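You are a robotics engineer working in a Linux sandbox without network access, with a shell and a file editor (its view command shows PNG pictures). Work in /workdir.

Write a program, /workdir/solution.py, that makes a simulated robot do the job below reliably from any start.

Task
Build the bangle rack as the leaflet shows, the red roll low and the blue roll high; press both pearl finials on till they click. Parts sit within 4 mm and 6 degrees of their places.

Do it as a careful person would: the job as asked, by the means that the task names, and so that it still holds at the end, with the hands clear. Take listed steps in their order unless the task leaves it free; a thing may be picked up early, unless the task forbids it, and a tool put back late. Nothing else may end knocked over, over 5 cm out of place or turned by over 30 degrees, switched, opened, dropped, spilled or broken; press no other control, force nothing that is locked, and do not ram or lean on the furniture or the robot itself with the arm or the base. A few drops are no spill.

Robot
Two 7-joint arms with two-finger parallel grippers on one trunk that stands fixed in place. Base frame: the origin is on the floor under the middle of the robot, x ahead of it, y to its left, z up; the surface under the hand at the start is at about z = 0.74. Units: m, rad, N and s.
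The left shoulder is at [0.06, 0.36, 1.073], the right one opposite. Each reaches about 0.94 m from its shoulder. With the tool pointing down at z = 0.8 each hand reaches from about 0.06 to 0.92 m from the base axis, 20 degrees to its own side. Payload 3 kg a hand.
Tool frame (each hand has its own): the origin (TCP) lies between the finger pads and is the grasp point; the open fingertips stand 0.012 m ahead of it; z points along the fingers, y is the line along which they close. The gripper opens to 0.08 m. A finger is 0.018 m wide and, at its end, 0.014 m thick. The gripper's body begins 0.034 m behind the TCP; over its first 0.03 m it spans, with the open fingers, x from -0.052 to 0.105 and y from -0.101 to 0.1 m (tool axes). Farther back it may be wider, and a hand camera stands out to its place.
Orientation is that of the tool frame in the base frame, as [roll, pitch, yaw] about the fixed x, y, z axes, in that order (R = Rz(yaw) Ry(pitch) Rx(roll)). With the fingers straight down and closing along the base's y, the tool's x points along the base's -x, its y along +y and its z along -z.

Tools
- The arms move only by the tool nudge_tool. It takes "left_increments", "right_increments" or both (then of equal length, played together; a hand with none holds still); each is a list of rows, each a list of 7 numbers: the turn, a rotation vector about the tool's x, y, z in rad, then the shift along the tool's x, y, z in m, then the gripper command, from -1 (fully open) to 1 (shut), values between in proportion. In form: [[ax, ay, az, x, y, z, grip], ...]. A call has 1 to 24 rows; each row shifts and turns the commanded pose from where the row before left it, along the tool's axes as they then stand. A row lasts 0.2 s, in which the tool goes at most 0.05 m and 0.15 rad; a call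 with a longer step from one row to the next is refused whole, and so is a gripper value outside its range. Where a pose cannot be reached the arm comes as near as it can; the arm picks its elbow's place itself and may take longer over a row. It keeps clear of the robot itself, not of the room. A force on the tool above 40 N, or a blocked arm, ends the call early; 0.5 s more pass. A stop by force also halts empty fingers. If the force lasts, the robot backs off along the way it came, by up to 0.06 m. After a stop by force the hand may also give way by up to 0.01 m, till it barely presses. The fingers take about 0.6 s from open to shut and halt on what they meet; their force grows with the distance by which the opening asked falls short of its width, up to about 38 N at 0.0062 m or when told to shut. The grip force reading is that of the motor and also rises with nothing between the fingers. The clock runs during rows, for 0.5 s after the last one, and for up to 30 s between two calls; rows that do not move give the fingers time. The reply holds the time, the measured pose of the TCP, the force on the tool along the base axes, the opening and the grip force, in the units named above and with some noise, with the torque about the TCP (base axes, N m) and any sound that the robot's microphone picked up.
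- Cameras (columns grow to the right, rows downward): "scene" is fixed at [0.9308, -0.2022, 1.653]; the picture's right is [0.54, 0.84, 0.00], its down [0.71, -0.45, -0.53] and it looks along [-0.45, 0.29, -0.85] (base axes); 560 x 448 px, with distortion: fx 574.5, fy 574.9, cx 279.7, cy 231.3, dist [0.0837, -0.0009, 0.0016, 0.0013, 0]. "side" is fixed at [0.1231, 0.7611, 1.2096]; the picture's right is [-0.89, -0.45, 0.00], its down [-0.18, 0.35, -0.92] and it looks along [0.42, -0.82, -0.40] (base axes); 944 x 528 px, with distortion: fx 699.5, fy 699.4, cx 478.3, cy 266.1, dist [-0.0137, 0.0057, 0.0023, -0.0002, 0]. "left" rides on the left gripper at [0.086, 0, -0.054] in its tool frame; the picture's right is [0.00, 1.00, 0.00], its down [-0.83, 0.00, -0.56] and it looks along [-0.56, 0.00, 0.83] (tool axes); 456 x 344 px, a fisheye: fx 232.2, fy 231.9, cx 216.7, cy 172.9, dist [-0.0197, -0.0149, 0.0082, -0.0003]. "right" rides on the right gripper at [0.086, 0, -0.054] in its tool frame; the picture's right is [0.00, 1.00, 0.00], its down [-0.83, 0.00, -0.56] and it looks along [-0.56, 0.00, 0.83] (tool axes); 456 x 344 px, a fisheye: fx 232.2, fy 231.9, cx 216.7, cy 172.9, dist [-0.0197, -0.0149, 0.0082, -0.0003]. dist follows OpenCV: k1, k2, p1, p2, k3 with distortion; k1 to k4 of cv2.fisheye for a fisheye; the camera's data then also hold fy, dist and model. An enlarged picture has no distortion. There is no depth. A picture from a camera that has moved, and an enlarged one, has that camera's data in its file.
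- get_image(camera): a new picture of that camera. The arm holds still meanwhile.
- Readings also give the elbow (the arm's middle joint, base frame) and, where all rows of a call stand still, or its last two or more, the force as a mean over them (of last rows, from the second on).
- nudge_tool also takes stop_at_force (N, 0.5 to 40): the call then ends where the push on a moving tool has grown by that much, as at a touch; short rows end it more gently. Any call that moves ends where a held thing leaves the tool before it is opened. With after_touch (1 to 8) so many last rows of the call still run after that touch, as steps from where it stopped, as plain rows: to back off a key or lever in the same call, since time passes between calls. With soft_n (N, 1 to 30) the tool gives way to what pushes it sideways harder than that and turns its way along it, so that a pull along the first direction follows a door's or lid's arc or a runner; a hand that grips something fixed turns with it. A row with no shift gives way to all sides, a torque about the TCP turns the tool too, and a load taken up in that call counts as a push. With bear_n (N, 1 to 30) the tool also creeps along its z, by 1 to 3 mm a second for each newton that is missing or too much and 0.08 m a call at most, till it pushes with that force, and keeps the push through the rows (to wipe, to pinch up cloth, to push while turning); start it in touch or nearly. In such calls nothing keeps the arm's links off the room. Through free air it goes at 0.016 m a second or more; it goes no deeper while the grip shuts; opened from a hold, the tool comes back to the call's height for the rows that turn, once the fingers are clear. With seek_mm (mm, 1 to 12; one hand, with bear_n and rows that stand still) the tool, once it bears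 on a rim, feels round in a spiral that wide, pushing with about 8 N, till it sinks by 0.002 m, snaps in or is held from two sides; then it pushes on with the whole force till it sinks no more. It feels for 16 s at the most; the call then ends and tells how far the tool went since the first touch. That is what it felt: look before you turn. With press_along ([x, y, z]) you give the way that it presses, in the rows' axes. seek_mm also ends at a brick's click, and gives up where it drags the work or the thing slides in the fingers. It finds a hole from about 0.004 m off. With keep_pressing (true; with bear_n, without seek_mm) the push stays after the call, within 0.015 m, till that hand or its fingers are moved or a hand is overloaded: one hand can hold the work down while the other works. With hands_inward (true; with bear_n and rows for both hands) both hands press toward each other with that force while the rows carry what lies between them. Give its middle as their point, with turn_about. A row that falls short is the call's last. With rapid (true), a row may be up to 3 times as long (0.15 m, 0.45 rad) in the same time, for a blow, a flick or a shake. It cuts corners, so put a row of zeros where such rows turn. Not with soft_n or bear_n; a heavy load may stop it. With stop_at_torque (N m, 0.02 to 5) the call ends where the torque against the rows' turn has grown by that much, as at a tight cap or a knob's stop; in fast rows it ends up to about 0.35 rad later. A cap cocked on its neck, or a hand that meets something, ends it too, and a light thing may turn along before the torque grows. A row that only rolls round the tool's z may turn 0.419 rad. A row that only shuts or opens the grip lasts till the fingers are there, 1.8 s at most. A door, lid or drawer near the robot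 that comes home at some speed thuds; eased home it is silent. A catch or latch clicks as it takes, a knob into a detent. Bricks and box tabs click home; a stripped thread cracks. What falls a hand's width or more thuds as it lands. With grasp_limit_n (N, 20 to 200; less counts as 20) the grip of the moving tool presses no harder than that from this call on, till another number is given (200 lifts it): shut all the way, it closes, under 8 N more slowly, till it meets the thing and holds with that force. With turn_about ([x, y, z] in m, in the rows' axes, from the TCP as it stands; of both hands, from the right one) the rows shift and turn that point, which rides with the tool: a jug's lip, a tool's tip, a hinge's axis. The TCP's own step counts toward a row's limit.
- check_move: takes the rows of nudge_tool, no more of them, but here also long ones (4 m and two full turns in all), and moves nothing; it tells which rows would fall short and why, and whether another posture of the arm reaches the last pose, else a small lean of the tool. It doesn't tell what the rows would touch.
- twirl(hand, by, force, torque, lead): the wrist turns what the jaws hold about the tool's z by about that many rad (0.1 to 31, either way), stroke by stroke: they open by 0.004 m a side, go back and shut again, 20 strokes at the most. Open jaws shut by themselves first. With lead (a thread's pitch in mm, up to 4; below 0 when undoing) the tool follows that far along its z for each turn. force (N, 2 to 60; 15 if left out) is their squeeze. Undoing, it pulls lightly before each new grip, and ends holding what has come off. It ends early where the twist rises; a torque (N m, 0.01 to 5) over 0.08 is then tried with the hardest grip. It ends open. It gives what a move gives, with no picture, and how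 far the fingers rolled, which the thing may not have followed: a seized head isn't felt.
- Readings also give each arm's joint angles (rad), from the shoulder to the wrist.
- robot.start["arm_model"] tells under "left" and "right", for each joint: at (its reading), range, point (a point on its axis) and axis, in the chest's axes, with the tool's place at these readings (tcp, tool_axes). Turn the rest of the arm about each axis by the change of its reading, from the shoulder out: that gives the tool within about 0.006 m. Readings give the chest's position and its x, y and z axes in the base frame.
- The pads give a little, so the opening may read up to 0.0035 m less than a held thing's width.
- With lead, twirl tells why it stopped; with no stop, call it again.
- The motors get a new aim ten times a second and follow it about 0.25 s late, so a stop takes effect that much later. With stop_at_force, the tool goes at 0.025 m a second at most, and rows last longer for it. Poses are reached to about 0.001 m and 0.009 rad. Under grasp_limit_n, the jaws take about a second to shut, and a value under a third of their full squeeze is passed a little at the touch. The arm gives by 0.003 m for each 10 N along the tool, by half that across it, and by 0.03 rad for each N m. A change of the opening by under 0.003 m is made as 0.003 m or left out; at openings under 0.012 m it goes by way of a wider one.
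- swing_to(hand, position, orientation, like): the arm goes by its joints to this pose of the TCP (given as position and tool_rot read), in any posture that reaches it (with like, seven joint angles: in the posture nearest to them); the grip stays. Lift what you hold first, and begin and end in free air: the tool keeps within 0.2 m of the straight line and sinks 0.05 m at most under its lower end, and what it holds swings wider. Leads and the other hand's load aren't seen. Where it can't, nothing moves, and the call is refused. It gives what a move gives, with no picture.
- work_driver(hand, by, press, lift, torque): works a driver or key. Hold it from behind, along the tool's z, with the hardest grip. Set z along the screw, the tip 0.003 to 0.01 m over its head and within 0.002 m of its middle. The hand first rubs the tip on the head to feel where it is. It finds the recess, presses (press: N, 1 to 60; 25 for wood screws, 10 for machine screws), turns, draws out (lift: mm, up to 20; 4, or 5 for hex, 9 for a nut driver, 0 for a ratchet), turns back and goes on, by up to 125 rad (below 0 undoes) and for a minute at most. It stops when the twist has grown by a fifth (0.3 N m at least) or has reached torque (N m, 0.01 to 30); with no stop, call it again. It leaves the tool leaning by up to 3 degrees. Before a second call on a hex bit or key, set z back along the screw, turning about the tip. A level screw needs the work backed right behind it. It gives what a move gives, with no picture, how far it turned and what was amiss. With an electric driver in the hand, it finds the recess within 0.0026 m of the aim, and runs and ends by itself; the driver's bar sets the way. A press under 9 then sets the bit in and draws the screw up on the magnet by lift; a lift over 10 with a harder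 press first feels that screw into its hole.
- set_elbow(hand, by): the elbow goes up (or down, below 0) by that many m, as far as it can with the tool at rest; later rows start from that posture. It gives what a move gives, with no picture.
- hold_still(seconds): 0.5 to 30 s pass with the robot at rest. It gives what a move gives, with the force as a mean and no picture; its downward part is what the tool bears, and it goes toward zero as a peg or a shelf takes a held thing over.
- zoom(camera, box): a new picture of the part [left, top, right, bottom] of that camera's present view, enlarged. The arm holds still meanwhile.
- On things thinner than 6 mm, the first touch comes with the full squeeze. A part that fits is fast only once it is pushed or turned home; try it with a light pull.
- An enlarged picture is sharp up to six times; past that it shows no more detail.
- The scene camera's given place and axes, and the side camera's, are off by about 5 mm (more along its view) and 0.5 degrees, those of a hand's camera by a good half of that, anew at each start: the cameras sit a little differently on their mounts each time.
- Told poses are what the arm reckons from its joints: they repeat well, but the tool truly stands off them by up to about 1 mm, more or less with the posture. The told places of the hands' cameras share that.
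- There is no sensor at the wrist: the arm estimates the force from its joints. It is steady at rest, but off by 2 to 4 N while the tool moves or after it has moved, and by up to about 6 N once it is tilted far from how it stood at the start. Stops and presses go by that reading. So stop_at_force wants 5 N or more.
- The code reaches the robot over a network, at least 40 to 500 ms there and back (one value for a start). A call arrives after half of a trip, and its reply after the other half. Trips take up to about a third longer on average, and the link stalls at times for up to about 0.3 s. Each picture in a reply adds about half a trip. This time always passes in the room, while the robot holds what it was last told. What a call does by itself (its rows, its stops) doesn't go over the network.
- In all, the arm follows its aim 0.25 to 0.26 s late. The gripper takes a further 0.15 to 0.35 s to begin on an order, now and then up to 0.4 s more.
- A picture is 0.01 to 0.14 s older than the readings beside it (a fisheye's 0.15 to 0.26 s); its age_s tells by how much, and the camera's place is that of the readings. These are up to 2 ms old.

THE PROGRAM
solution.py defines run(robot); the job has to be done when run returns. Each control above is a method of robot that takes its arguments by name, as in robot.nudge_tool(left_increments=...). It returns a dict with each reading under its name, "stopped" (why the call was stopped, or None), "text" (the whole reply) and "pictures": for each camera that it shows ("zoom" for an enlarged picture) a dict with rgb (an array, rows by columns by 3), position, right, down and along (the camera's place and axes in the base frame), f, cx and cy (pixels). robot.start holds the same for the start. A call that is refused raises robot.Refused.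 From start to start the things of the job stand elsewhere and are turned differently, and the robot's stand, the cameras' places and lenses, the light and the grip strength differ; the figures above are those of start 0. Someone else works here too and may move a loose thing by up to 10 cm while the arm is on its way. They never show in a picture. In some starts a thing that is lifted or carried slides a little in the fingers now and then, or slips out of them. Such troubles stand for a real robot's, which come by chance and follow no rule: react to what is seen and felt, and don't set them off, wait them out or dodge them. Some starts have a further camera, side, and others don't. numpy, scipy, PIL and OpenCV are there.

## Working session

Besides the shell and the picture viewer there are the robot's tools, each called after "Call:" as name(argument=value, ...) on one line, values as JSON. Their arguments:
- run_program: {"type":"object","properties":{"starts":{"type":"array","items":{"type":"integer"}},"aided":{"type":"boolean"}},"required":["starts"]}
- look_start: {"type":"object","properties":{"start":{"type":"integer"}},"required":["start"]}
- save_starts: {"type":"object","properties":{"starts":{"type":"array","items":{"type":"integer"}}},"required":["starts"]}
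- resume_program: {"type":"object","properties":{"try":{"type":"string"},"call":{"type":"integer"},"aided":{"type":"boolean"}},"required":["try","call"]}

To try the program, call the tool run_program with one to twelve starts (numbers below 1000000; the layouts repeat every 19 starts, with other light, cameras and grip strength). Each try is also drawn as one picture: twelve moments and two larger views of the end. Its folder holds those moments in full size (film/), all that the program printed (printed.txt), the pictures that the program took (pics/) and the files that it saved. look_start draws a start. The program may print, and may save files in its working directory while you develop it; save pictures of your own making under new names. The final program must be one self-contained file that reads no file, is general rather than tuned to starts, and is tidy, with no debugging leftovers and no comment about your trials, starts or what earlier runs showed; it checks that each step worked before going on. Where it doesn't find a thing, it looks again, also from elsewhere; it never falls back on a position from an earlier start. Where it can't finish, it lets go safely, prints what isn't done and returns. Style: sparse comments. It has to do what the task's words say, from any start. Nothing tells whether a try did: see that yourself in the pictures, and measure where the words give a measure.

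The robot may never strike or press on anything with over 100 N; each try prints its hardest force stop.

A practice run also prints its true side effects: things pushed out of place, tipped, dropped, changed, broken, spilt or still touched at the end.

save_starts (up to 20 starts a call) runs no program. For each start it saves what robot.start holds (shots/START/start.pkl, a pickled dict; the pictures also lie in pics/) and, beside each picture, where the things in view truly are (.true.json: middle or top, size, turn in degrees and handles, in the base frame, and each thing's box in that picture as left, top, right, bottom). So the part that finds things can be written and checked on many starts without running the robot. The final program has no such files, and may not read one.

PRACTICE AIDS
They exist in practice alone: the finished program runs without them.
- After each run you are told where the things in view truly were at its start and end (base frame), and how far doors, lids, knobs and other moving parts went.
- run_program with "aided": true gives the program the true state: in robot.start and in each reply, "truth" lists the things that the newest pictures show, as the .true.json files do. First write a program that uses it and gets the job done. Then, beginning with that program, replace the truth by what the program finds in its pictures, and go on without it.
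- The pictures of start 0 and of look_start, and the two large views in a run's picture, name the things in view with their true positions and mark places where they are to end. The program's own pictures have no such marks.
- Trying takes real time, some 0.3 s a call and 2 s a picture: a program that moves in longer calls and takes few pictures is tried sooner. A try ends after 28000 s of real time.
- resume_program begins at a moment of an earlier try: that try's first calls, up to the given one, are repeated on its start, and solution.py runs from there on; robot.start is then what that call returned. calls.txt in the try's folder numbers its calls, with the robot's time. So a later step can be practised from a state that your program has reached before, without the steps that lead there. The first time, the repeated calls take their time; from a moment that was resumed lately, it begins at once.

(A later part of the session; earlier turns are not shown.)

```bash
cd /workdir/dev; ls; wc -l s*.py final.py; ls ../runs | tail -30
```

```text
P.pkl
b1.py
b2.py
b3.py
bak
base.py
cam.py
dbg.py
dbg2.py
drop.py
e1.py
e10.py
e11.py
e12.py
e13.py
e14.py
e2.py
e3.py
e4.py
e5.py
e6.py
e7.py
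e8.py
e9.py
ed.py
ends037.png
extra.py
fb.py
fb2.py
fin.pkl
fin2.pkl
fin3.pkl
final.py
final_029.py
final_037.py
leaf.py
lib.py
m1.py
m2.py
m3.py
mk.sh
o0.txt
o1.txt
o2.txt
o3.txt
only.py
p1.py
p2.py
p3.py
p4.py
res.py
rows9.txt
s1_geom.py
s2_see.py
s2b_find.py
s3_arm.py
s4_parts.py
s5_job.py
sc0.png
sc1.png
sc2.png
sd0.png
sd1.png
sd2.png
sd3.png
sheet.py
sheet2.py
shove.py
slip.py
solution_017.py
stress.py
t1.py
t10.py
t11.py
t12.py
t13.py
t14.py
t14b.py
t15.py
t16.py
t17.py
t2.py
t20.py
t21.py
t22.py
t23.py
t24.py
t25.py
t26.py
t27.py
t28.py
t29.py
t3.py
t30.py
t31.py
t32.py
t33.py
t34.py
t35.py
t36.py
t37.py
t38.py
t39.py
t4.py
t40.py
t41.py
t42.py
t43.py
t44.py
t45.py
t46.py
t47.py
t48.py
t5.py
t50.py
t51.py
t52.py
t53.py
t54.py
t55.py
t56.py
t57.py
t58.py
t6.py
t60.py
t61.py
t62.py
t63.py
t64.py
t65.py
t66.py
t67.py
t68.py
t69.py
t7.py
t70.py
t8.py
t9.py
v.png
v1.py
v2003.png
   358 s1_geom.py
   212 s2_see.py
   261 s2b_find.py
   363 s3_arm.py
   418 s4_parts.py
   781 s5_job.py
    10 sheet.py
    12 sheet2.py
    11 shove.py
    13 slip.py
  2195 solution_017.py
    59 stress.py
  2393 final.py
  7086 total
040_start40013
041_start40013
042_start2008
042_start2009
042_start2016
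042_start2020
042_start2021
042_start2022
042_start2023
042_start40013
043_start2000
043_start2002
043_start2005
043_start2007
043_start2010
043_start2012
043_start2014
043_start2018
044_start2008
044_start2009
044_start2016
044_start2021
044_start2023
044_start40013
045_start2004
045_start2008
045_start2011
045_start2021
045_start2023
045_start40013
```

```bash
cd /workdir/dev; cat s3_arm.py
```

```text
# ---------------------------------------------------------------- arms

class Chain:
    """An arm's joints, for choosing postures."""

    def __init__(self, model, chest):
        self.rest = np.array(model['at'])
        self.low, self.high = np.array(model['range']).T + [[0.12], [-0.12]]
        self.points = apply(chest, model['point'])
        self.axes = unit(np.array(model['axis']) @ chest[:3, :3].T)
        self.tool = chest @ frame(model['tool_axes'], model['tcp'])

    def forward(self, q):
        turns = Rotation.from_rotvec(self.axes * (q - self.rest)[:, None]).as_matrix()
        T, step, points, axes = np.eye(4), np.eye(4), [], []
        for R, p, a in zip(turns, self.points, self.axes):
            points.append(T[:3, :3] @ p + T[:3, 3])
            axes.append(T[:3, :3] @ a)
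            step[:3, :3], step[:3, 3] = R, p - R @ p
            T = T @ step
        return T @ self.tool, np.array(points), np.array(axes)

    def spine(self, q):
        """Points along the arm, from its foot to the fingers."""
        tool, joints, _ = self.forward(q)
        corners = [joints[1] - (0, 0, 0.3), *joints[[1, 3, 5, 6]], tool[:3, 3]]
        return np.concatenate([np.linspace(a, b, 6) for a, b in zip(corners, corners[1:])])

    def solve(self, T, swivels=(0.0, 0.35, -0.35)):
        """Joint angles with the elbow up, or None."""
        out = T[:3, 3] - 0.15 * T[:3, 2] - self.points[0]
        if norm(out) > 0.85:
            return None
        free, middle = [0, 1, 3, 4, 5, 6], (self.low[6] + self.high[6]) / 2
        for swivel in swivels:
            q = np.array([np.arctan2(out[1], out[0]) * self.axes[0, 2], 0.2, swivel, 2.0, 0, 0.9, 0])
            now, _, axes = self.forward(q)
            q[6] = turn_of(T[:3, :3] @ now[:3, :3].T) @ axes[6]
            for _ in range(30):
                now, points, axes = self.forward(q)
                miss = np.concatenate([T[:3, 3] - now[:3, 3], 0.3 * turn_of(T[:3, :3] @ now[:3, :3].T)])
                if norm(miss) < 0.5 * MM:
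                    break
                J = np.concatenate([np.cross(axes, now[:3, 3] - points), 0.3 * axes], 1)[free].T
                step = J.T @ np.linalg.solve(J @ J.T + 2e-4 * np.eye(6), miss)
                q[free] += step / max(1, np.abs(step).max() / 0.5)
                q[6] = wrap(q[6] - middle) + middle
            in_range = (q > self.low).all() and (q < self.high).all() and q[3] > 0.65 and abs(q[4]) < 1.6
            if in_range and norm(miss) < 0.5 * MM:
                return q
        return None


class Rig:
    """The link to the robot, with its newest readings."""

    def __init__(self, robot):
        self.robot = robot
        self.state = dict(robot.start)
        self.scene = Eye('scene', robot.start['pictures']['scene'])
        self.arms = [Arm(self, 'left', 1), Arm(self, 'right', -1)]
        self.settled = False
        self.sounds = []

    def call(self, control, **arguments):
        try:
            reply = getattr(self.robot, control)(**arguments)
        except self.robot.Refused as refusal:
            raise Trouble('%s was refused: %s' % (control, refusal))
        if 'left_position' in reply:
            self.state.update(reply)
        self.sounds += [line for line in reply['text'].splitlines() if line.startswith('heard')]
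        return reply

    def settle(self, seconds=0.5):
        self.call('hold_still', seconds=seconds)
        self.settled = True
        for arm in self.arms:
            arm.correct_aim()

    def picture(self, eye, box=None):
        if not self.settled:
            self.settle()
        if box is None:
            picture = self.call('get_image', camera=eye.name)['pictures'][eye.name]
        else:
            picture = self.call('zoom', camera=eye.name, box=[int(v) for v in box])['pictures']['zoom']
        hands, told = Boxes(), None
        for arm in self.arms:
            if arm.eye is eye:
                told = arm.told @ arm.camera_in_tool
            hands += gripper(arm.width, camera=arm.eye is not eye).at(arm.tool)
        return View(eye, picture, hands, told)

    def close_up(self, eye, camera, points, least):
        """An enlarged picture that holds the points; camera is the eye's present pose."""
        q = lens(eye.first, apply(inv(camera), np.reshape(points, (-1, 3))))
        size = np.array(eye.first['rgb'].shape[1::-1])
        middle = np.clip((q.min(0) + q.max(0)) / 2, least / 2, size - least / 2)
        half = np.maximum((q.max(0) - q.min(0)) / 2 + 3, least / 2)
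        return self.picture(eye, [*np.maximum(middle - half, 0), *np.minimum(middle + half, size)])


class Arm:
    def __init__(self, rig, name, side):
        self.rig, self.name, self.side = rig, name, side
        self.eye = Eye(name, rig.state['pictures'][name])
        self.aim, self.doubt, self.in_air = None, None, False
        self.lose_aim()
        self.camera_in_tool = inv(self.told) @ told_pose(self.eye.first)
        self.chain = Chain(rig.state['arm_model'][name], frame(rig.state['chest axes'], rig.state['chest position']))
        self.rest = hand_pose((0.42, 0.38 * side, BOARD_HEIGHT + 0.33))
        self.spine_at_rest = self.chain.spine(self.chain.solve(self.rest))
        self.squeeze = -1.0
        self.parked = self.calibrated = False

    def read(self, what):
        return self.rig.state[self.name + '_' + what]

    @property
    def told(self):
        T = np.eye(4)
        T[:3, :3], T[:3, 3] = Rotation.from_euler('xyz', self.read('tool_rot')).as_matrix(), self.read('position')
        return T

    @property
    def tool(self):
        return inv(self.eye.board) @ self.told

    @property
    def goal(self):
        return inv(self.eye.board) @ self.aim

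    @property
    def width(self):
        return self.read('width')

    @property
    def force(self):
        return np.array(self.read('contact_force'))

    def sight(self):
        """How an error of the whole commanded path shows at the tool."""
        H = np.eye(6)
        H[:3, 3:] = np.cross(np.eye(3), self.aim[:3, 3]).T
        return H

    def lose_aim(self):
        self.aim = self.told
        back = inv(self.sight())
        self.doubt = back @ np.diag([1.5 * MM] * 3 + [0.006] * 3) ** 2 @ back.T
        self.in_air = False

    def correct_aim(self):
        """The robot does not tell its commanded pose, so it is filtered from the readings at rest."""
        if not self.in_air or self.astray():
            return
        self.in_air = False
        H = self.sight()
        off = np.concatenate([self.told[:3, 3] - self.aim[:3, 3], turn_of(self.told @ inv(self.aim))])
        gain = self.doubt @ H.T @ inv(H @ self.doubt @ H.T + np.diag([0.5 * MM] * 3 + [0.004] * 3) ** 2)
        self.aim = pose6(gain @ off) @ self.aim
        self.doubt = self.doubt - gain @ H @ self.doubt + np.diag([0.05 * MM] * 3 + [1e-4] * 3) ** 2

    def camera_at(self, T):
        return T @ self.camera_in_tool @ self.eye.mount

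    def viewpoint(self, target, yaw, elevation, distance, aside=0.0):
        """The hand's pose from which its camera looks along yaw and down at the target."""
        ray = np.array([np.cos(yaw) * np.cos(elevation), np.sin(yaw) * np.cos(elevation), -np.sin(elevation)])
        T = hand_pose((0, 0, 0), yaw + aside, (0, max(elevation - 1.05, 0) + min(elevation - 0.7, 0)))
        return pose(target - distance * ray - self.camera_at(T)[:3, 3]) @ T

    def look(self, points=None, least=60):
        if points is None:
            return self.rig.picture(self.eye)
        return self.rig.close_up(self.eye, self.camera_at(self.tool), points, least)

    def coordinates(self, T):
        """Place, yaw and lean of a pose, with the yaw counted within the wrist's range."""
        M = T @ inv(DOWN)
        q = Rotation.from_matrix(M[:3, :3]).as_quat()
        yaw = 2 * np.arctan2(q[2], q[3])
        lean = turn_of(placed(0, 0, 0, -yaw) @ M)[:2]
        middle = self.easy_yaw(T[:3, 3])
        return np.array([*T[:3, 3], middle + wrap(yaw - middle), *lean])

    def easy_yaw(self, p):
        out = p - apply(inv(self.eye.board), self.chain.points[0])
        return np.arctan2(out[1], out[0]) - 0.8 * self.side

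    def twist(self, T):
        return abs(self.coordinates(T)[3] - self.easy_yaw(T[:3, 3]))

    def path(self, start, targets, step, turn):
        poses = []
        a = self.coordinates(start)
        for target in targets:
            b = self.coordinates(target)
            n = int(max(1, np.ceil(norm(b[:3] - a[:3]) / step), np.ceil(norm(b[3:] - a[3:]) / turn)))
            poses += [hand_pose(c[:3], c[3], c[4:]) for c in np.linspace(a, b, n + 1)[1:]]
            a = b
        return poses

    def rows(self, poses):
        steps = [inv(a) @ b for a, b in zip([self.goal] + poses, poses)]
        return [[float(v) for v in (*turn_of(s), *s[:3, 3], self.squeeze)] for s in steps]

    def posture(self, T):
        return self.chain.solve(self.eye.board @ T)

    def easy_way(self, targets):
        """Whether the wrist can follow these poses without the elbow having to swing out."""
        poses = self.path(self.goal, targets, 0.1, 0.2)
        if tilt_of(poses).max() < 0.3:
            return True
        joints = [self.posture(T) for T in poses]
        return all(q is not None and q[5] > 0.2 for q in joints) and (np.abs(np.diff(joints, axis=0)) < 0.7).all()

    def swing(self, T):
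        """By the joints to a pose high over the work, which also brings the elbow back up."""
        q, aim = self.posture(T), self.eye.board @ T
        if q is None:
            return self.go(T)
        self.rig.settled = self.parked = False
        try:
            reply = self.rig.call('swing_to', hand=self.name, position=aim[:3, 3].tolist(), like=q.tolist(),
                                  orientation=Rotation.from_matrix(aim[:3, :3]).as_euler('xyz').tolist())
        except Trouble:
            return self.go(T)
        self.lose_aim()
        if reply['stopped']:
            raise Trouble('the %s arm was stopped: %s' % (self.name, reply['stopped']))

    def send(self, rows, **options):
        self.rig.settled = self.parked = False
        return self.rig.call('nudge_tool', **{self.name + '_increments': rows}, **options)

    def move(self, *targets, step=0.035, turn=0.14, **options):
        """Through the targets; gives the reason if the move was stopped."""
        poses = self.path(self.goal, targets, step, turn)
        for i in range(0, len(poses), 24):
            part = poses[i:i + 24]
            reply = self.send(self.rows(part), **options)
            self.in_air = False
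            if reply['stopped']:
                self.stopped_on([self.aim] + [self.eye.board @ T for T in part], reply['stopped'])
                return reply['stopped']
            self.aim = self.eye.board @ part[-1]
        return None

    def stopped_on(self, poses, reason):
        line = poses[-1][:3, 3] - poses[0][:3, 3]
        straight = norm(turn_of(inv(poses[0]) @ poses[-1])) < 0.02 and norm(line) > MM
        if straight and "row's line" in reason:
            line = unit(line)
            self.aim = pose(line * (line @ (self.told[:3, 3] - self.aim[:3, 3]))) @ self.aim
            self.doubt[:3, :3] += np.outer(line, line) * MM ** 2
            if not self.astray():
                return
        self.lose_aim()

    def astray(self):
        off = inv(self.aim) @ self.told
        return norm(off[:3, 3]) > 3 * MM or norm(turn_of(off)) > 0.025

    def go(self, *targets, **options):
        """A move through free air that has to arrive."""
        for _ in range(3):
            stop = self.move(*targets, **options)
            if stop:
                raise Trouble('the %s hand was stopped: %s' % (self.name, stop))
            self.in_air = True
            if self.astray():
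                self.rig.settle()
            if not self.astray():
                return
            self.lose_aim()
            targets = targets[-1:]
        raise OutOfReach('the %s hand does not reach its aim' % self.name)

    def push(self, T, force):
        """Slowly toward a pose; tells whether a force stopped the hand."""
        return self.move(T, step=2.5 * MM, stop_at_force=force) is not None

    def touch(self, T, force):
        """As push, but since the force reading drifts, a stop counts only once a further push gains nothing."""
        for _ in range(4):
            before = self.told[:3, 3]
            if not self.push(T, force):
                return False
            if norm(self.told[:3, 3] - before) < 1.5 * MM:
                break
        return True

    def jaws(self, width, **options):
        self.squeeze = float(np.clip(1 - width / 0.04, -1, 1))
        self.send([[0.0] * 6 + [self.squeeze]], **options)
        return self.width

    def seek(self, force, radius):
        """Presses down and feels round for the hole."""
        self.send([[0.0] * 6 + [self.squeeze]] * 2, bear_n=force, seek_mm=radius / MM,
                  press_along=(-self.tool[2, :3]).tolist())
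        self.lose_aim()

    def rise(self, height=HIGH):
        height = max(height, HIGH + 0.06 * (tilt_of(self.goal) > 0.9))
        if self.goal[2, 3] < height - 5 * MM:
            self.go(raised(self.goal, height - self.goal[2, 3]))

    def swing_over(self, T, height=HIGH):
        self.rise(height)
        above = raised(T, max(0, max(height, HIGH + 0.06 * (tilt_of(T) > 0.9)) - T[2, 3]))
        self.swing(above)
        if above[2, 3] > T[2, 3]:
            self.go(T)

    def park(self):
        if not self.parked:
            self.rise()
            self.swing(inv(self.eye.board) @ self.rest)
            self.parked = True

    def calibrate(self):
        """Finds the camera's mount and the board's place from several sides of the plinth."""
        views = []
        for x, y, z, yaw, lean in ((0, 0.06, 0.2, 0, 0), (0, -0.06, 0.2, 0, 0), (-0.03, 0, 0.21, -3.0, 0),
                                   (-0.03, 0, 0.2, -1.5, 0), (0, 0.1, 0.21, -1.5, -0.5)):
            self.go(hand_pose((x, y * self.side, z), yaw * self.side, (0, lean)))
            if not views:
                grid = np.arange(-0.05, 0.05, 0.002)
                score, shift = match_board(self.look(), grid, grid, np.radians([-3, 0, 3]))
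                if score < 0.5:
                    raise Trouble('the plinth is not where it was seen')
                self.eye.board = self.eye.board @ shift
            views.append(self.look(PLINTH.points * [1.15, 1.1, 1]))
        self.fit_mount(views, 0.01, 9 * MM)
        self.jaws(0)
        spot = hand_pose((0, 0, PLINTH_TOP + TIP), -PI / 2 * self.side)
        self.go(raised(spot, 0.19), raised(spot, 0.03))
        if not self.touch(raised(spot, -0.025), 6):
            raise Trouble('the %s hand does not feel the plinth' % self.name)
        self.rig.settle()
        rise = pose((0, 0, self.tool[2, 3] - spot[2, 3] + 0.3 * MM * max(0.0, self.force[2])))
        self.go(raised(spot, 0.19))
        self.eye.board = self.eye.board @ rise
        self.eye.mount = inv(self.camera_in_tool) @ inv(rise) @ self.camera_in_tool @ self.eye.mount
        self.fit_mount(views, 0.02 * MM, 2 * MM)
        self.calibrated = True

    def fit_mount(self, views, height_doubt, reach):
        board = self.eye.board
        now = np.concatenate([np.zeros(6), self.eye.mount[:3, 3], turn_of(self.eye.mount)])
        terms = [(v, PLINTH, lambda x, C=inv(v.told) @ board: inv(pose6(x[6:])) @ C @ pose6(x[:6]), Boxes())
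                 for v in views]
        sigma = [0.01, 0.01, height_doubt, 0.0007, 0.0007, 0.03] + [0.004] * 3 + [0.007] * 3
        fit = Fit(terms, sigma, reaches_from(reach), now)
        if fit.share < 0.6:
            raise Trouble('the %s camera does not make out the plinth' % self.name)
        self.eye.board, self.eye.mount = board @ pose6(fit.x[:6]), pose6(fit.x[6:])
```

```bash
cd /workdir/dev; sed -n 1,420p s5_job.py
```

```text
# ---------------------------------------------------------------- planning

def way_out(hands, slant):
    """Poses on the hand's way to and from these: back along the fingers and, from slant on, straight up."""
    steps = [(0, back) for back in np.arange(0.012, slant + APPROACH, 0.018)]
    steps += [(up, slant + APPROACH) for up in (0, 0.04, 0.1)]
    steps += [(up, slant) for up in (0.003, *np.arange(0.02, HIGH, 0.04))]
    return [raised(hands, up) @ pose((0, 0, -back)) for up, back in steps]


def room_costs(hands, openings, obstacles, slant=0.0):
    """A cost for how tight it is for the open hand to get to each pose and away; inf where it can't."""
    costs, openings = np.full(len(hands), np.inf), np.broadcast_to(openings, len(hands))
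    for opening in set(openings):
        body, i = gripper(opening), np.flatnonzero(openings == opening)
        i = i[body.clearance(hands[i], obstacles, 2 * MM) > -0.6 * MM]
        gap = body.clearance(way_out(hands[i], slant), obstacles, 5 * MM).min(0)
        costs[i] = np.where(gap > 0.3 * MM, 3 * np.clip(1 - gap / (4 * MM), 0, 1) ** 1.5, np.inf)
    return costs


def tight_grasps(middle, obstacles, opening=0.024):
    """Grasps on a finial in a narrow place: for each yaw the roomiest of a grid, bettered by a random search."""
    random, span = np.random.default_rng(1), np.array([PI / 24, 0.35, 0.8, 6.5 * MM, 2 * MM])
    grid = span * list(product([0], [0], np.linspace(-1, 1, 25), np.linspace(-1, 1, 5), [-0.7]))
    grasps = []
    for yaw in YAWS:
        tries = grid
        for spread in (0.6, 0.25, 0.1, 0):
            hands = np.array([hand_pose(middle, yaw + t[0], t[1:3]) @ pose((t[3], 0, t[4] - 7.5 * MM)) for t in tries])
            ways = [hands @ pose((0, 0, -back)) for back in (0, 0.02, SLANT)]
            gaps = gripper(opening).clearance(ways, obstacles, 3 * MM).min(0)
            costs = 0.5 + np.abs(tries) @ [0, 3, 1, 150, 0] - 100 * tries[:, 4]
            k = np.argmin(costs - 1500 * gaps)
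            steps = spread * span * random.uniform(-1, 1, (50, 5)) * (random.random((50, 5)) < 0.6)
            tries = np.vstack([tries[k], np.clip(tries[k] + steps, -span, span)])
        grasps.append((costs[k], hands[k], opening))
    return grasps


def way_round(a, b):
    """Places to pass with a finial, so that it would not fall into the rack."""
    front = [np.array([-0.125, y]) for y in (0.14 * np.sign(a[1]), 0.14 * np.sign(b[1]))]
    beside = [np.array([b[0], 0.15 * np.sign(b[1])])] if b[2] > 0.1 else []
    for vias in (beside, front[1:] + beside, front + beside):
        corners = np.array([a[:2], *vias, beside[0] if beside else b[:2]])
        line = np.concatenate([np.linspace(p, q, 20) for p, q in zip(corners, corners[1:])])
        if not (np.abs(line) < (0.075, 0.105)).all(1).any():
            return vias
    return beside


class Plan:
    def __init__(self, cost, arm, hand, opening, goal):
        self.cost, self.arm, self.hand, self.opening, self.goal = cost, arm, hand, opening, goal


def strain(arm, hand):
    """A cost for how awkward a pose is for the arm; inf where it is out of reach or too near the other arm."""
    q = arm.posture(hand)
    above = None if q is None else arm.posture(raised(hand, max(0.06, HIGH - hand[2, 3])))
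    if above is None:
        return np.inf
    other = next(other for other in arm.rig.arms if other is not arm)
    spine = np.concatenate([arm.chain.spine(q), arm.chain.spine(above)])
    apart = norm(spine[:, None] - other.spine_at_rest, axis=2).min()
    if apart < 0.245 or apply(inv(arm.eye.board), spine)[:, 1].min() < WALL_Y + 0.08:
        return np.inf
    return (0.6 * max(0, arm.twist(hand) - 1.7) + 2 * max(0, 1.0 - q[3]) + max(0, 0.4 - q[5])
            + 6 * max(0, 0.33 - apart) + 2 * max(0, -hand[1, 3] * arm.side))


def repeats(hands, earlier, within):
    """How many of the earlier poses each of these is like."""
    return sum((np.abs(hands - T)[:, :3].max(1) < [0.3, 0.3, 0.3, within]).all(1) for T in earlier)


def open_grasps(part, grasps, obstacles, slant=0.0):
    """Those of the (cost, hand's pose, opening) grasps that have room."""
    if not grasps:
        return []
    costs, hands, openings = columns(grasps)
    costs, widths = costs + room_costs(hands, openings, obstacles, slant), part.width_in(hands)
    for width in set(widths):
        i = np.flatnonzero((widths == width) & np.isfinite(costs))
        costs[i] += np.where(gripper(width).clearance(hands[i], obstacles, 2 * MM) > -0.6 * MM, 0, np.inf)
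    costs += 1.5 * repeats(hands, part.failed_grasps, 0.008)
    return [grasp for grasp in zip(costs, hands, openings) if np.isfinite(grasp[0])]


def best_plan(arms, part, grasps, goals, obstacles, held=False):
    """The best way to move the part with one of the grasps to one of the (cost, pose) goals, or None."""
    if not (grasps and goals):
        return None
    costs, hands, openings = columns(grasps)
    extras, goals = columns(goals)
    grips = inv([part.pose if held else part.gripped(hand) for hand in hands]) @ hands
    releases = part.width_in(hands) + part.play
    body = gripper(releases.min())
    tilts, lows = [np.transpose([measure(goal @ grips) for goal in goals]) for measure in (tilt_of, body.lowest)]
    turns = np.arccos(np.clip((np.trace(goals @ inv(part.pose), axis1=1, axis2=2) - 2) / 2, -1, 1))
    totals = costs[:, None] + extras + 0.5 * tilts + 0.15 * turns + norm(goals[:, :3, 3] - part.middle, axis=1)
    i, j = np.nonzero((tilts < part.most_tilt) & (lows > TABLE - 0.6 * MM))
    order = np.argsort(totals[i, j])[:6000]
    best, bound, strains = None, np.inf, {}

    def known_strain(arm, T):
        key = arm.name, tuple(np.round(T[:3] * [8, 8, 8, 100]).ravel())
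        if key not in strains:
            strains[key] = strain(arm, T)
        return strains[key]

    for first in range(0, len(order), 150):
        a, b = i[order[first:first + 150]], j[order[first:first + 150]]
        if totals[a[0], b[0]] >= bound:
            break
        puts = goals[b] @ grips[a]
        for total, put, g, k in zip(totals[a, b] + room_costs(puts, releases[a], obstacles), puts, a, b):
            for arm in arms:
                cost = total
                for hand in [put] if held else [hands[g], put]:
                    cost += known_strain(arm, hand) if cost < bound else 0
                if cost < bound:
                    best, bound = Plan(cost, arm, hands[g], openings[g], goals[k]), cost - 0.05
    return best


def best_sweep(arms, part, obstacles):
    """The best way to slide a part along its floor to where the open hand fits round it, or None."""
    options = []
    for way, length in product(YAWS, (0.03, 0.04, 0.05, 0.08, 0.11)):
        ahead = placed(0, 0, 0, way)[:3, 0]
        steps = np.linspace(0, length, 19)[:, None] * ahead
        to_brink = ahead[0] < -0.01 and part.middle[0] + steps[-1, 0] < TABLE_FRONT + 0.02
        if to_brink or not part.can_slide(steps, obstacles):
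            continue
        opening, later = part.later_grasps(steps[-1])
        room = np.mean(gripper(opening).clearance(later, obstacles, 2 * MM) > MM)
        if room == 0:
            continue
        costs, hands = columns(part.sweeping_poses(way))
        for step in steps[::3]:
            fits = gripper(0).clearance(pose(step) @ hands, obstacles, 2 * MM) > 0.3 * MM
            costs, hands = costs[fits], hands[fits]
        goals = pose(steps[-1]) @ hands
        costs += 10 * length - 3 * room + 2 * repeats(hands, part.sweeps, 0.015)
        costs += room_costs(hands, 0, obstacles, SLANT) + room_costs(goals, 0, obstacles, SLANT)
        options += zip(costs, hands, goals)
    plans = [Plan(cost + strain(arm, hand), arm, hand, 0, goal)
             for cost, hand, goal in sorted(options, key=lambda option: option[0])[:30] for arm in arms]
    return min([plan for plan in plans if plan.cost < np.inf], key=lambda plan: plan.cost, default=None)


# ---------------------------------------------------------------- the job

class Job:
    def __init__(self, robot):
        self.rig = Rig(robot)
        self.arms = self.rig.arms
        self.ends = [End('left end', 1), End('right end', -1)]
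        self.rail = Rail('tie rail')
        self.rolls = [BangleRoll('red'), BangleRoll('blue')]
        self.finials = [Finial(), Finial()]
        self.parts = self.ends + [self.rail] + self.rolls + self.finials
        self.leaflet = LEAFLET.at(placed(0.17, 0, TABLE))
        self.held, self.grip = None, None
        self.overviews, self.false_spots = [], []
        self.keep_clear = Boxes()
        self.doubts = []

    def others(self, *without):
        return sum((part.boxes for part in self.parts if part not in without), Boxes())

    def obstacles(self, *without):
        return self.others(*without) + self.leaflet + FIXTURES + PLINTH.boxes + BOARD.boxes + ROOM

    # moving

    def use(self, arm):
        for other in self.arms:
            if other is not arm:
                other.park()
        return arm

    def free_way(self, arm, start, targets, body, obstacles, margin):
        poses = arm.path(start, targets, 0.012, 0.1)
        return body.clearance(poses, obstacles, margin * 1.01).min() >= margin

    def travel(self, arm, T):
        """The empty hand goes to a pose that is open from above."""
        self.use(arm)
        way = arm.coordinates(T) - arm.coordinates(arm.goal)
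        short = norm(way[:2]) < 0.22 and abs(way[3]) < 1.2 and arm.easy_way([T])
        if short and self.free_way(arm, arm.goal, [T], gripper(arm.width), self.obstacles(), 0.012):
            arm.go(T)
        else:
            arm.swing_over(T)

    def carry(self, arm, part, T, vias):
        """The held part goes to a pose, no higher than it needs to with room for a slide in the fingers."""
        load = part.shape.boxes.at(inv(arm.tool) @ part.pose)
        body, obstacles = gripper(arm.width) + load, self.obstacles(part)
        at, poses = arm.goal, []
        for xy, lowest in [(xy, at[2, 3]) for xy in vias] + [(T[:2, 3], max(at[2, 3], T[2, 3]))]:
            to = pose((*(xy - T[:2, 3]), 0)) @ T
            lowest = max(lowest, at[2, 3])
            for z in np.arange(lowest, lowest + 0.3, 0.01):
                a, b = raised(at, z - at[2, 3]), raised(to, z - to[2, 3])
                if all(self.free_way(arm, raised(a, -sag), [raised(b, -sag)], boxes, obstacles, 4 * MM)
                       for boxes, sag in ((load, SAG), (body, 0))) and \
                        body.clearance([raised(b, up) for up in (0.03, 0.06, 0.1, 0.14)], obstacles).min() > 4 * MM:
                    break
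            poses += [a, b]
            at = b
        if arm.easy_way(poses + [T]):
            arm.go(*poses, T, step=0.025, turn=0.12)
        else:
            arm.swing_over(T, HIGH + 0.5 * norm(load.corners(), axis=2).max())

    # looking

    def find_board(self):
        """With the scene camera and, unless that shows it plainly, with the hands from high over the table."""
        eyes = [self.rig.scene] + [arm.eye for arm in self.arms]
        for eye in eyes:
            eye.board = placed(0, 0, BOARD_HEIGHT)
        for arm in self.arms:
            arm.park()
        grid = np.arange(0.3, 0.8, 0.004), np.arange(-0.3, 0.3, 0.004), np.radians(range(-40, 41, 4))
        score, T = match_board(self.rig.picture(self.rig.scene), *grid)
        for arm, x in product(self.arms, (0.47, 0.58)):
            if score < 0.8:
                self.use(arm).swing_over(hand_pose((x, 0.07 * arm.side, 0.33)))
                score, T = max((score, T), match_board(arm.look(), *grid), key=lambda match: match[0])
        if score < 0.5:
            raise Trouble('the work board is not in sight')
        for eye in eyes:
            eye.board = eye.board @ T

    def follow_board(self):
        """The work board lies loose; if it has been shoved, its frame goes along."""
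        if not all(arm.calibrated for arm in self.arms):
            return
        view = self.overview((0.04, 0.07 * min(self.arms, key=lambda arm: arm.parked).side))
        things, sigma = [(BOARD, np.eye(4)), (PLINTH, np.eye(4))], [0.01, 0.01, 1e-6, 1e-6, 1e-6, 0.04]
        fit = view and fit_group([view], things, np.eye(4), sigma, 10 * MM, self.obstacles())
        if fit and fit.share > 0.6 and norm(fit.x * [1, 1, 0, 0, 0, 0.1]) > 2 * MM:
            for arm in self.arms:
                arm.eye.board = arm.eye.board @ fit.motion

    def go_to_look(self, arm, T):
        try:
            if self.use(arm).width < 0.075:
                arm.rise()
                arm.jaws(0.08)
            self.travel(arm, T)
        except OutOfReach:
            return False
        return True

    def overview(self, p, points=None):
        """A picture from high over a place, by the arm on that side; a wide one unless points are given."""
        ways = (1.45, -0.3), (1.3, -0.3), (1.3, -1.0), (1.15, -0.5), (1.0, -0.5), (1.45, -2.0)
        for arm, (elevation, yaw) in product(sorted(self.arms, key=lambda arm: -arm.side * p[1]), ways):
            T = arm.viewpoint(np.array([p[0], p[1], 0]), yaw * arm.side, elevation, 0.33)
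            T = raised(T, max(0, HIGH - T[2, 3]))
            if gripper(0.08).clearance(T, self.obstacles()) > 0.015 and strain(arm, T) < 1 and self.go_to_look(arm, T):
                return arm.look(points)
        return None

    def calibrate(self, arm):
        self.use(arm).calibrate()
        views = [self.overview((x, y * arm.side)) for x, y in ((0.04, 0.07), (-0.03, 0.3))]
        self.overviews += [view for view in views if view]

    def survey(self):
        views = self.overviews
        for end in self.ends:
            end.pose = end.homes[0]
        for part in self.parts[:3]:
            self.spot(part, views)
        score, T = find_leaflet(views, self.others())
        if score > 0.08:
            self.leaflet = LEAFLET.at(T)
        for part in self.parts:
            if part.pose is None and not self.spot(part, views):
                self.search(part)

    def make_out(self, part, views, guesses, least):
        clutter = self.others(part) + FIXTURES
        alike = self.leaflet + clutter if isinstance(part, End) else self.leaflet
        return part.make_out(views, guesses, self.obstacles(part), clutter, alike, least)

    def spot(self, part, views):
        """A first pose for a part from wide pictures."""
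        part.pose = None
        if not isinstance(part, Finial):
            return self.make_out(part, views, part.goals[:1] + part.homes, 0.35 if part in self.rolls else 0.5)
        pegs = [T[:3, 3] for T in self.free_pegs() if norm(T[:2, 3] - part.last[:2]) < 0.04]
        for p in pegs + likely_spots(views, self.obstacles(part))[:4]:
            if all(norm(p - q) > 0.008 for q in self.false_spots):
                part.pose = pose(p)
                if self.study(part):
                    return True
                self.false_spots.append(p)
        part.pose = None
        return False

    def search(self, part):
        """Looks for a part from round its last place, then from over all the table."""
        part.lose()
        self.false_spots, views = [], []
        near = [part.last[:2] + step for step in ((0, 0), (0.05, -0.11), (0.05, 0.11))]
        far = [(x, y) for x, side in ((0.1, 0.0), (-0.12, 0.12), (0.1, 0.22), (-0.05, 0.38), (0.15, 0.42))
               for y in {side, -side}]
        for view in filter(None, map(self.overview, near + sorted(far, key=lambda p: norm(p - near[0])))):
            views.append(view)
            if isinstance(part, Finial):
                found = self.spot(part, [view])
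            else:
                found = len(views) > 1 and self.spot(part, views[-3:]) and self.study(part, [view])
            if found:
                return
            part.pose = None
        raise Trouble('the %s is not to be found' % part.name)

    def viewpoints(self, part, rays):
        """(arm, pose, ray) for clear looks at the part from a new side, the best first."""
        obstacles, blockers, body = self.obstacles(), self.obstacles(part), gripper(0.08)
        points, middle, options = part.points[::max(1, len(part.points) // 40)], part.middle, []
        elevations = part.view_elevations[min(len(rays), len(part.view_elevations) - 1)]
        for arm, yaw, (rank, elevation) in product(self.arms, YAWS, enumerate(elevations)):
            T = arm.viewpoint(middle, yaw, elevation, part.view_distance)
            eye = arm.camera_at(T)[:3, 3]
            ray = unit(middle - eye)
            apart = min([norm(ray - other) for other in rays], default=2)
            hidden = blockers.hide(points + (eye - points) * 0.015, eye).mean()
            if apart > 0.3 and hidden < 0.4:
                cost = (3 * hidden + 0.5 * rank + part.view_cost(ray) + 2 * max(0, 0.85 - apart) + 0.5 * arm.parked
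                        + 0.1 * arm.twist(T) + 0.5 * norm(T[:3, 3] - arm.goal[:3, 3]) + 4 * max(0, -arm.side * T[1, 3]))
                options += [(cost + 0.3 * abs(aside), arm, yaw, elevation, aside, ray) for aside in (0, 0.6, -0.6)]
        for _, arm, yaw, elevation, aside, ray in sorted(options, key=lambda o: o[0]):
            T = arm.viewpoint(middle, yaw, elevation, part.view_distance, aside)
            column = [raised(T, up) for up in np.arange(0, max(0.01, HIGH - T[2, 3]), 0.04)]
            if body.clearance(column, obstacles).min() > 0.015 and max(strain(arm, T), strain(arm, column[-1])) < 0.7:
                yield arm, T, ray

    def close_look(self, part, rays):
        for arm, T, ray in islice(self.viewpoints(part, rays), 0, 24, 8):
            if self.go_to_look(arm, T):
                rays.append(ray)
                return arm.look(part.middle + (part.points - part.middle) * 1.1, 44)
        return None

    def study(self, part, earlier=()):
        """Close looks from several sides, till two agree; tells whether the part is there."""
        if isinstance(part, Finial):
            return self.study_finial(part)
        views, rays = list(earlier), []
        while len(rays) < 4:
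            view, before = self.close_look(part, rays), part.pose
            if view is None:
                break
            views.append(view)
            if not self.make_out(part, views[-2:], [before], 0.5):
                return False
            if len(rays) > 1 and part.off([before]) < 8 * MM:
                break
        return bool(rays)

    def study_finial(self, part):
        """Finds its middle and the way its hole faces; a standing one is low and, from above, plain and round."""
        sightings, rays, blockers = [], [], self.obstacles(part)
        part.hunch = np.zeros(3)
        while len(rays) < 5:
            view = self.close_look(part, rays)
            if view is None:
                break
            middle = find_ball(view, part.middle, 16 * MM if len(sightings) < 2 else 7 * MM, blockers)
            if middle is None:
                if len(rays) > 2 * len(sightings):
                    return False
                continue
            sightings.append((view, middle))
            p, miss = meeting(sightings)
            if miss > 3 * MM:
                return False
            part.lay(p)
            if len(sightings) < 2:
                continue
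            hole, plainness = find_hole(sightings, blockers)
            low = p[2] - surface_at(p) < 8.7 * MM
            part.hunch = hole * (plainness > (0.12 if low else 0.04))
            if plainness > 0.33:
                part.lay(p, hole)
            stands = low and plainness < 0.12 and any(unit(view.place - p)[2] > 0.95 for view, _ in sightings)
            if stands or plainness > 1 or len(sightings) > 3 and not 0.25 < plainness < 0.6:
                break
        taken = [other.pose for other in self.finials if other is not part and other.pose is not None]
        if len(sightings) < 2 or part.off(taken) < 12 * MM:
            return False
        return part.middle[2] - surface_at(part.middle) > 4 * MM and blockers.distance(part.middle[None])[0] < 14 * MM

    def locate(self, part):
        if part.pose is None or not self.study(part):
            self.search(part)

    # handling

    def confirm(self, arm, part):
        """A last look before the grasp; passed over where it has failed once at a place that closer looks upheld."""
        before, middle = part.pose, part.middle
        view = arm.look(middle + (part.points - middle) * 1.1, 60)
        if part.follow(view, self.obstacles(part), 4 * MM) and part.off([before]) < 5 * MM:
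            return
        part.pose = before
        if norm(part.missed_at - middle) > 4 * MM:
            part.missed_at = middle
```

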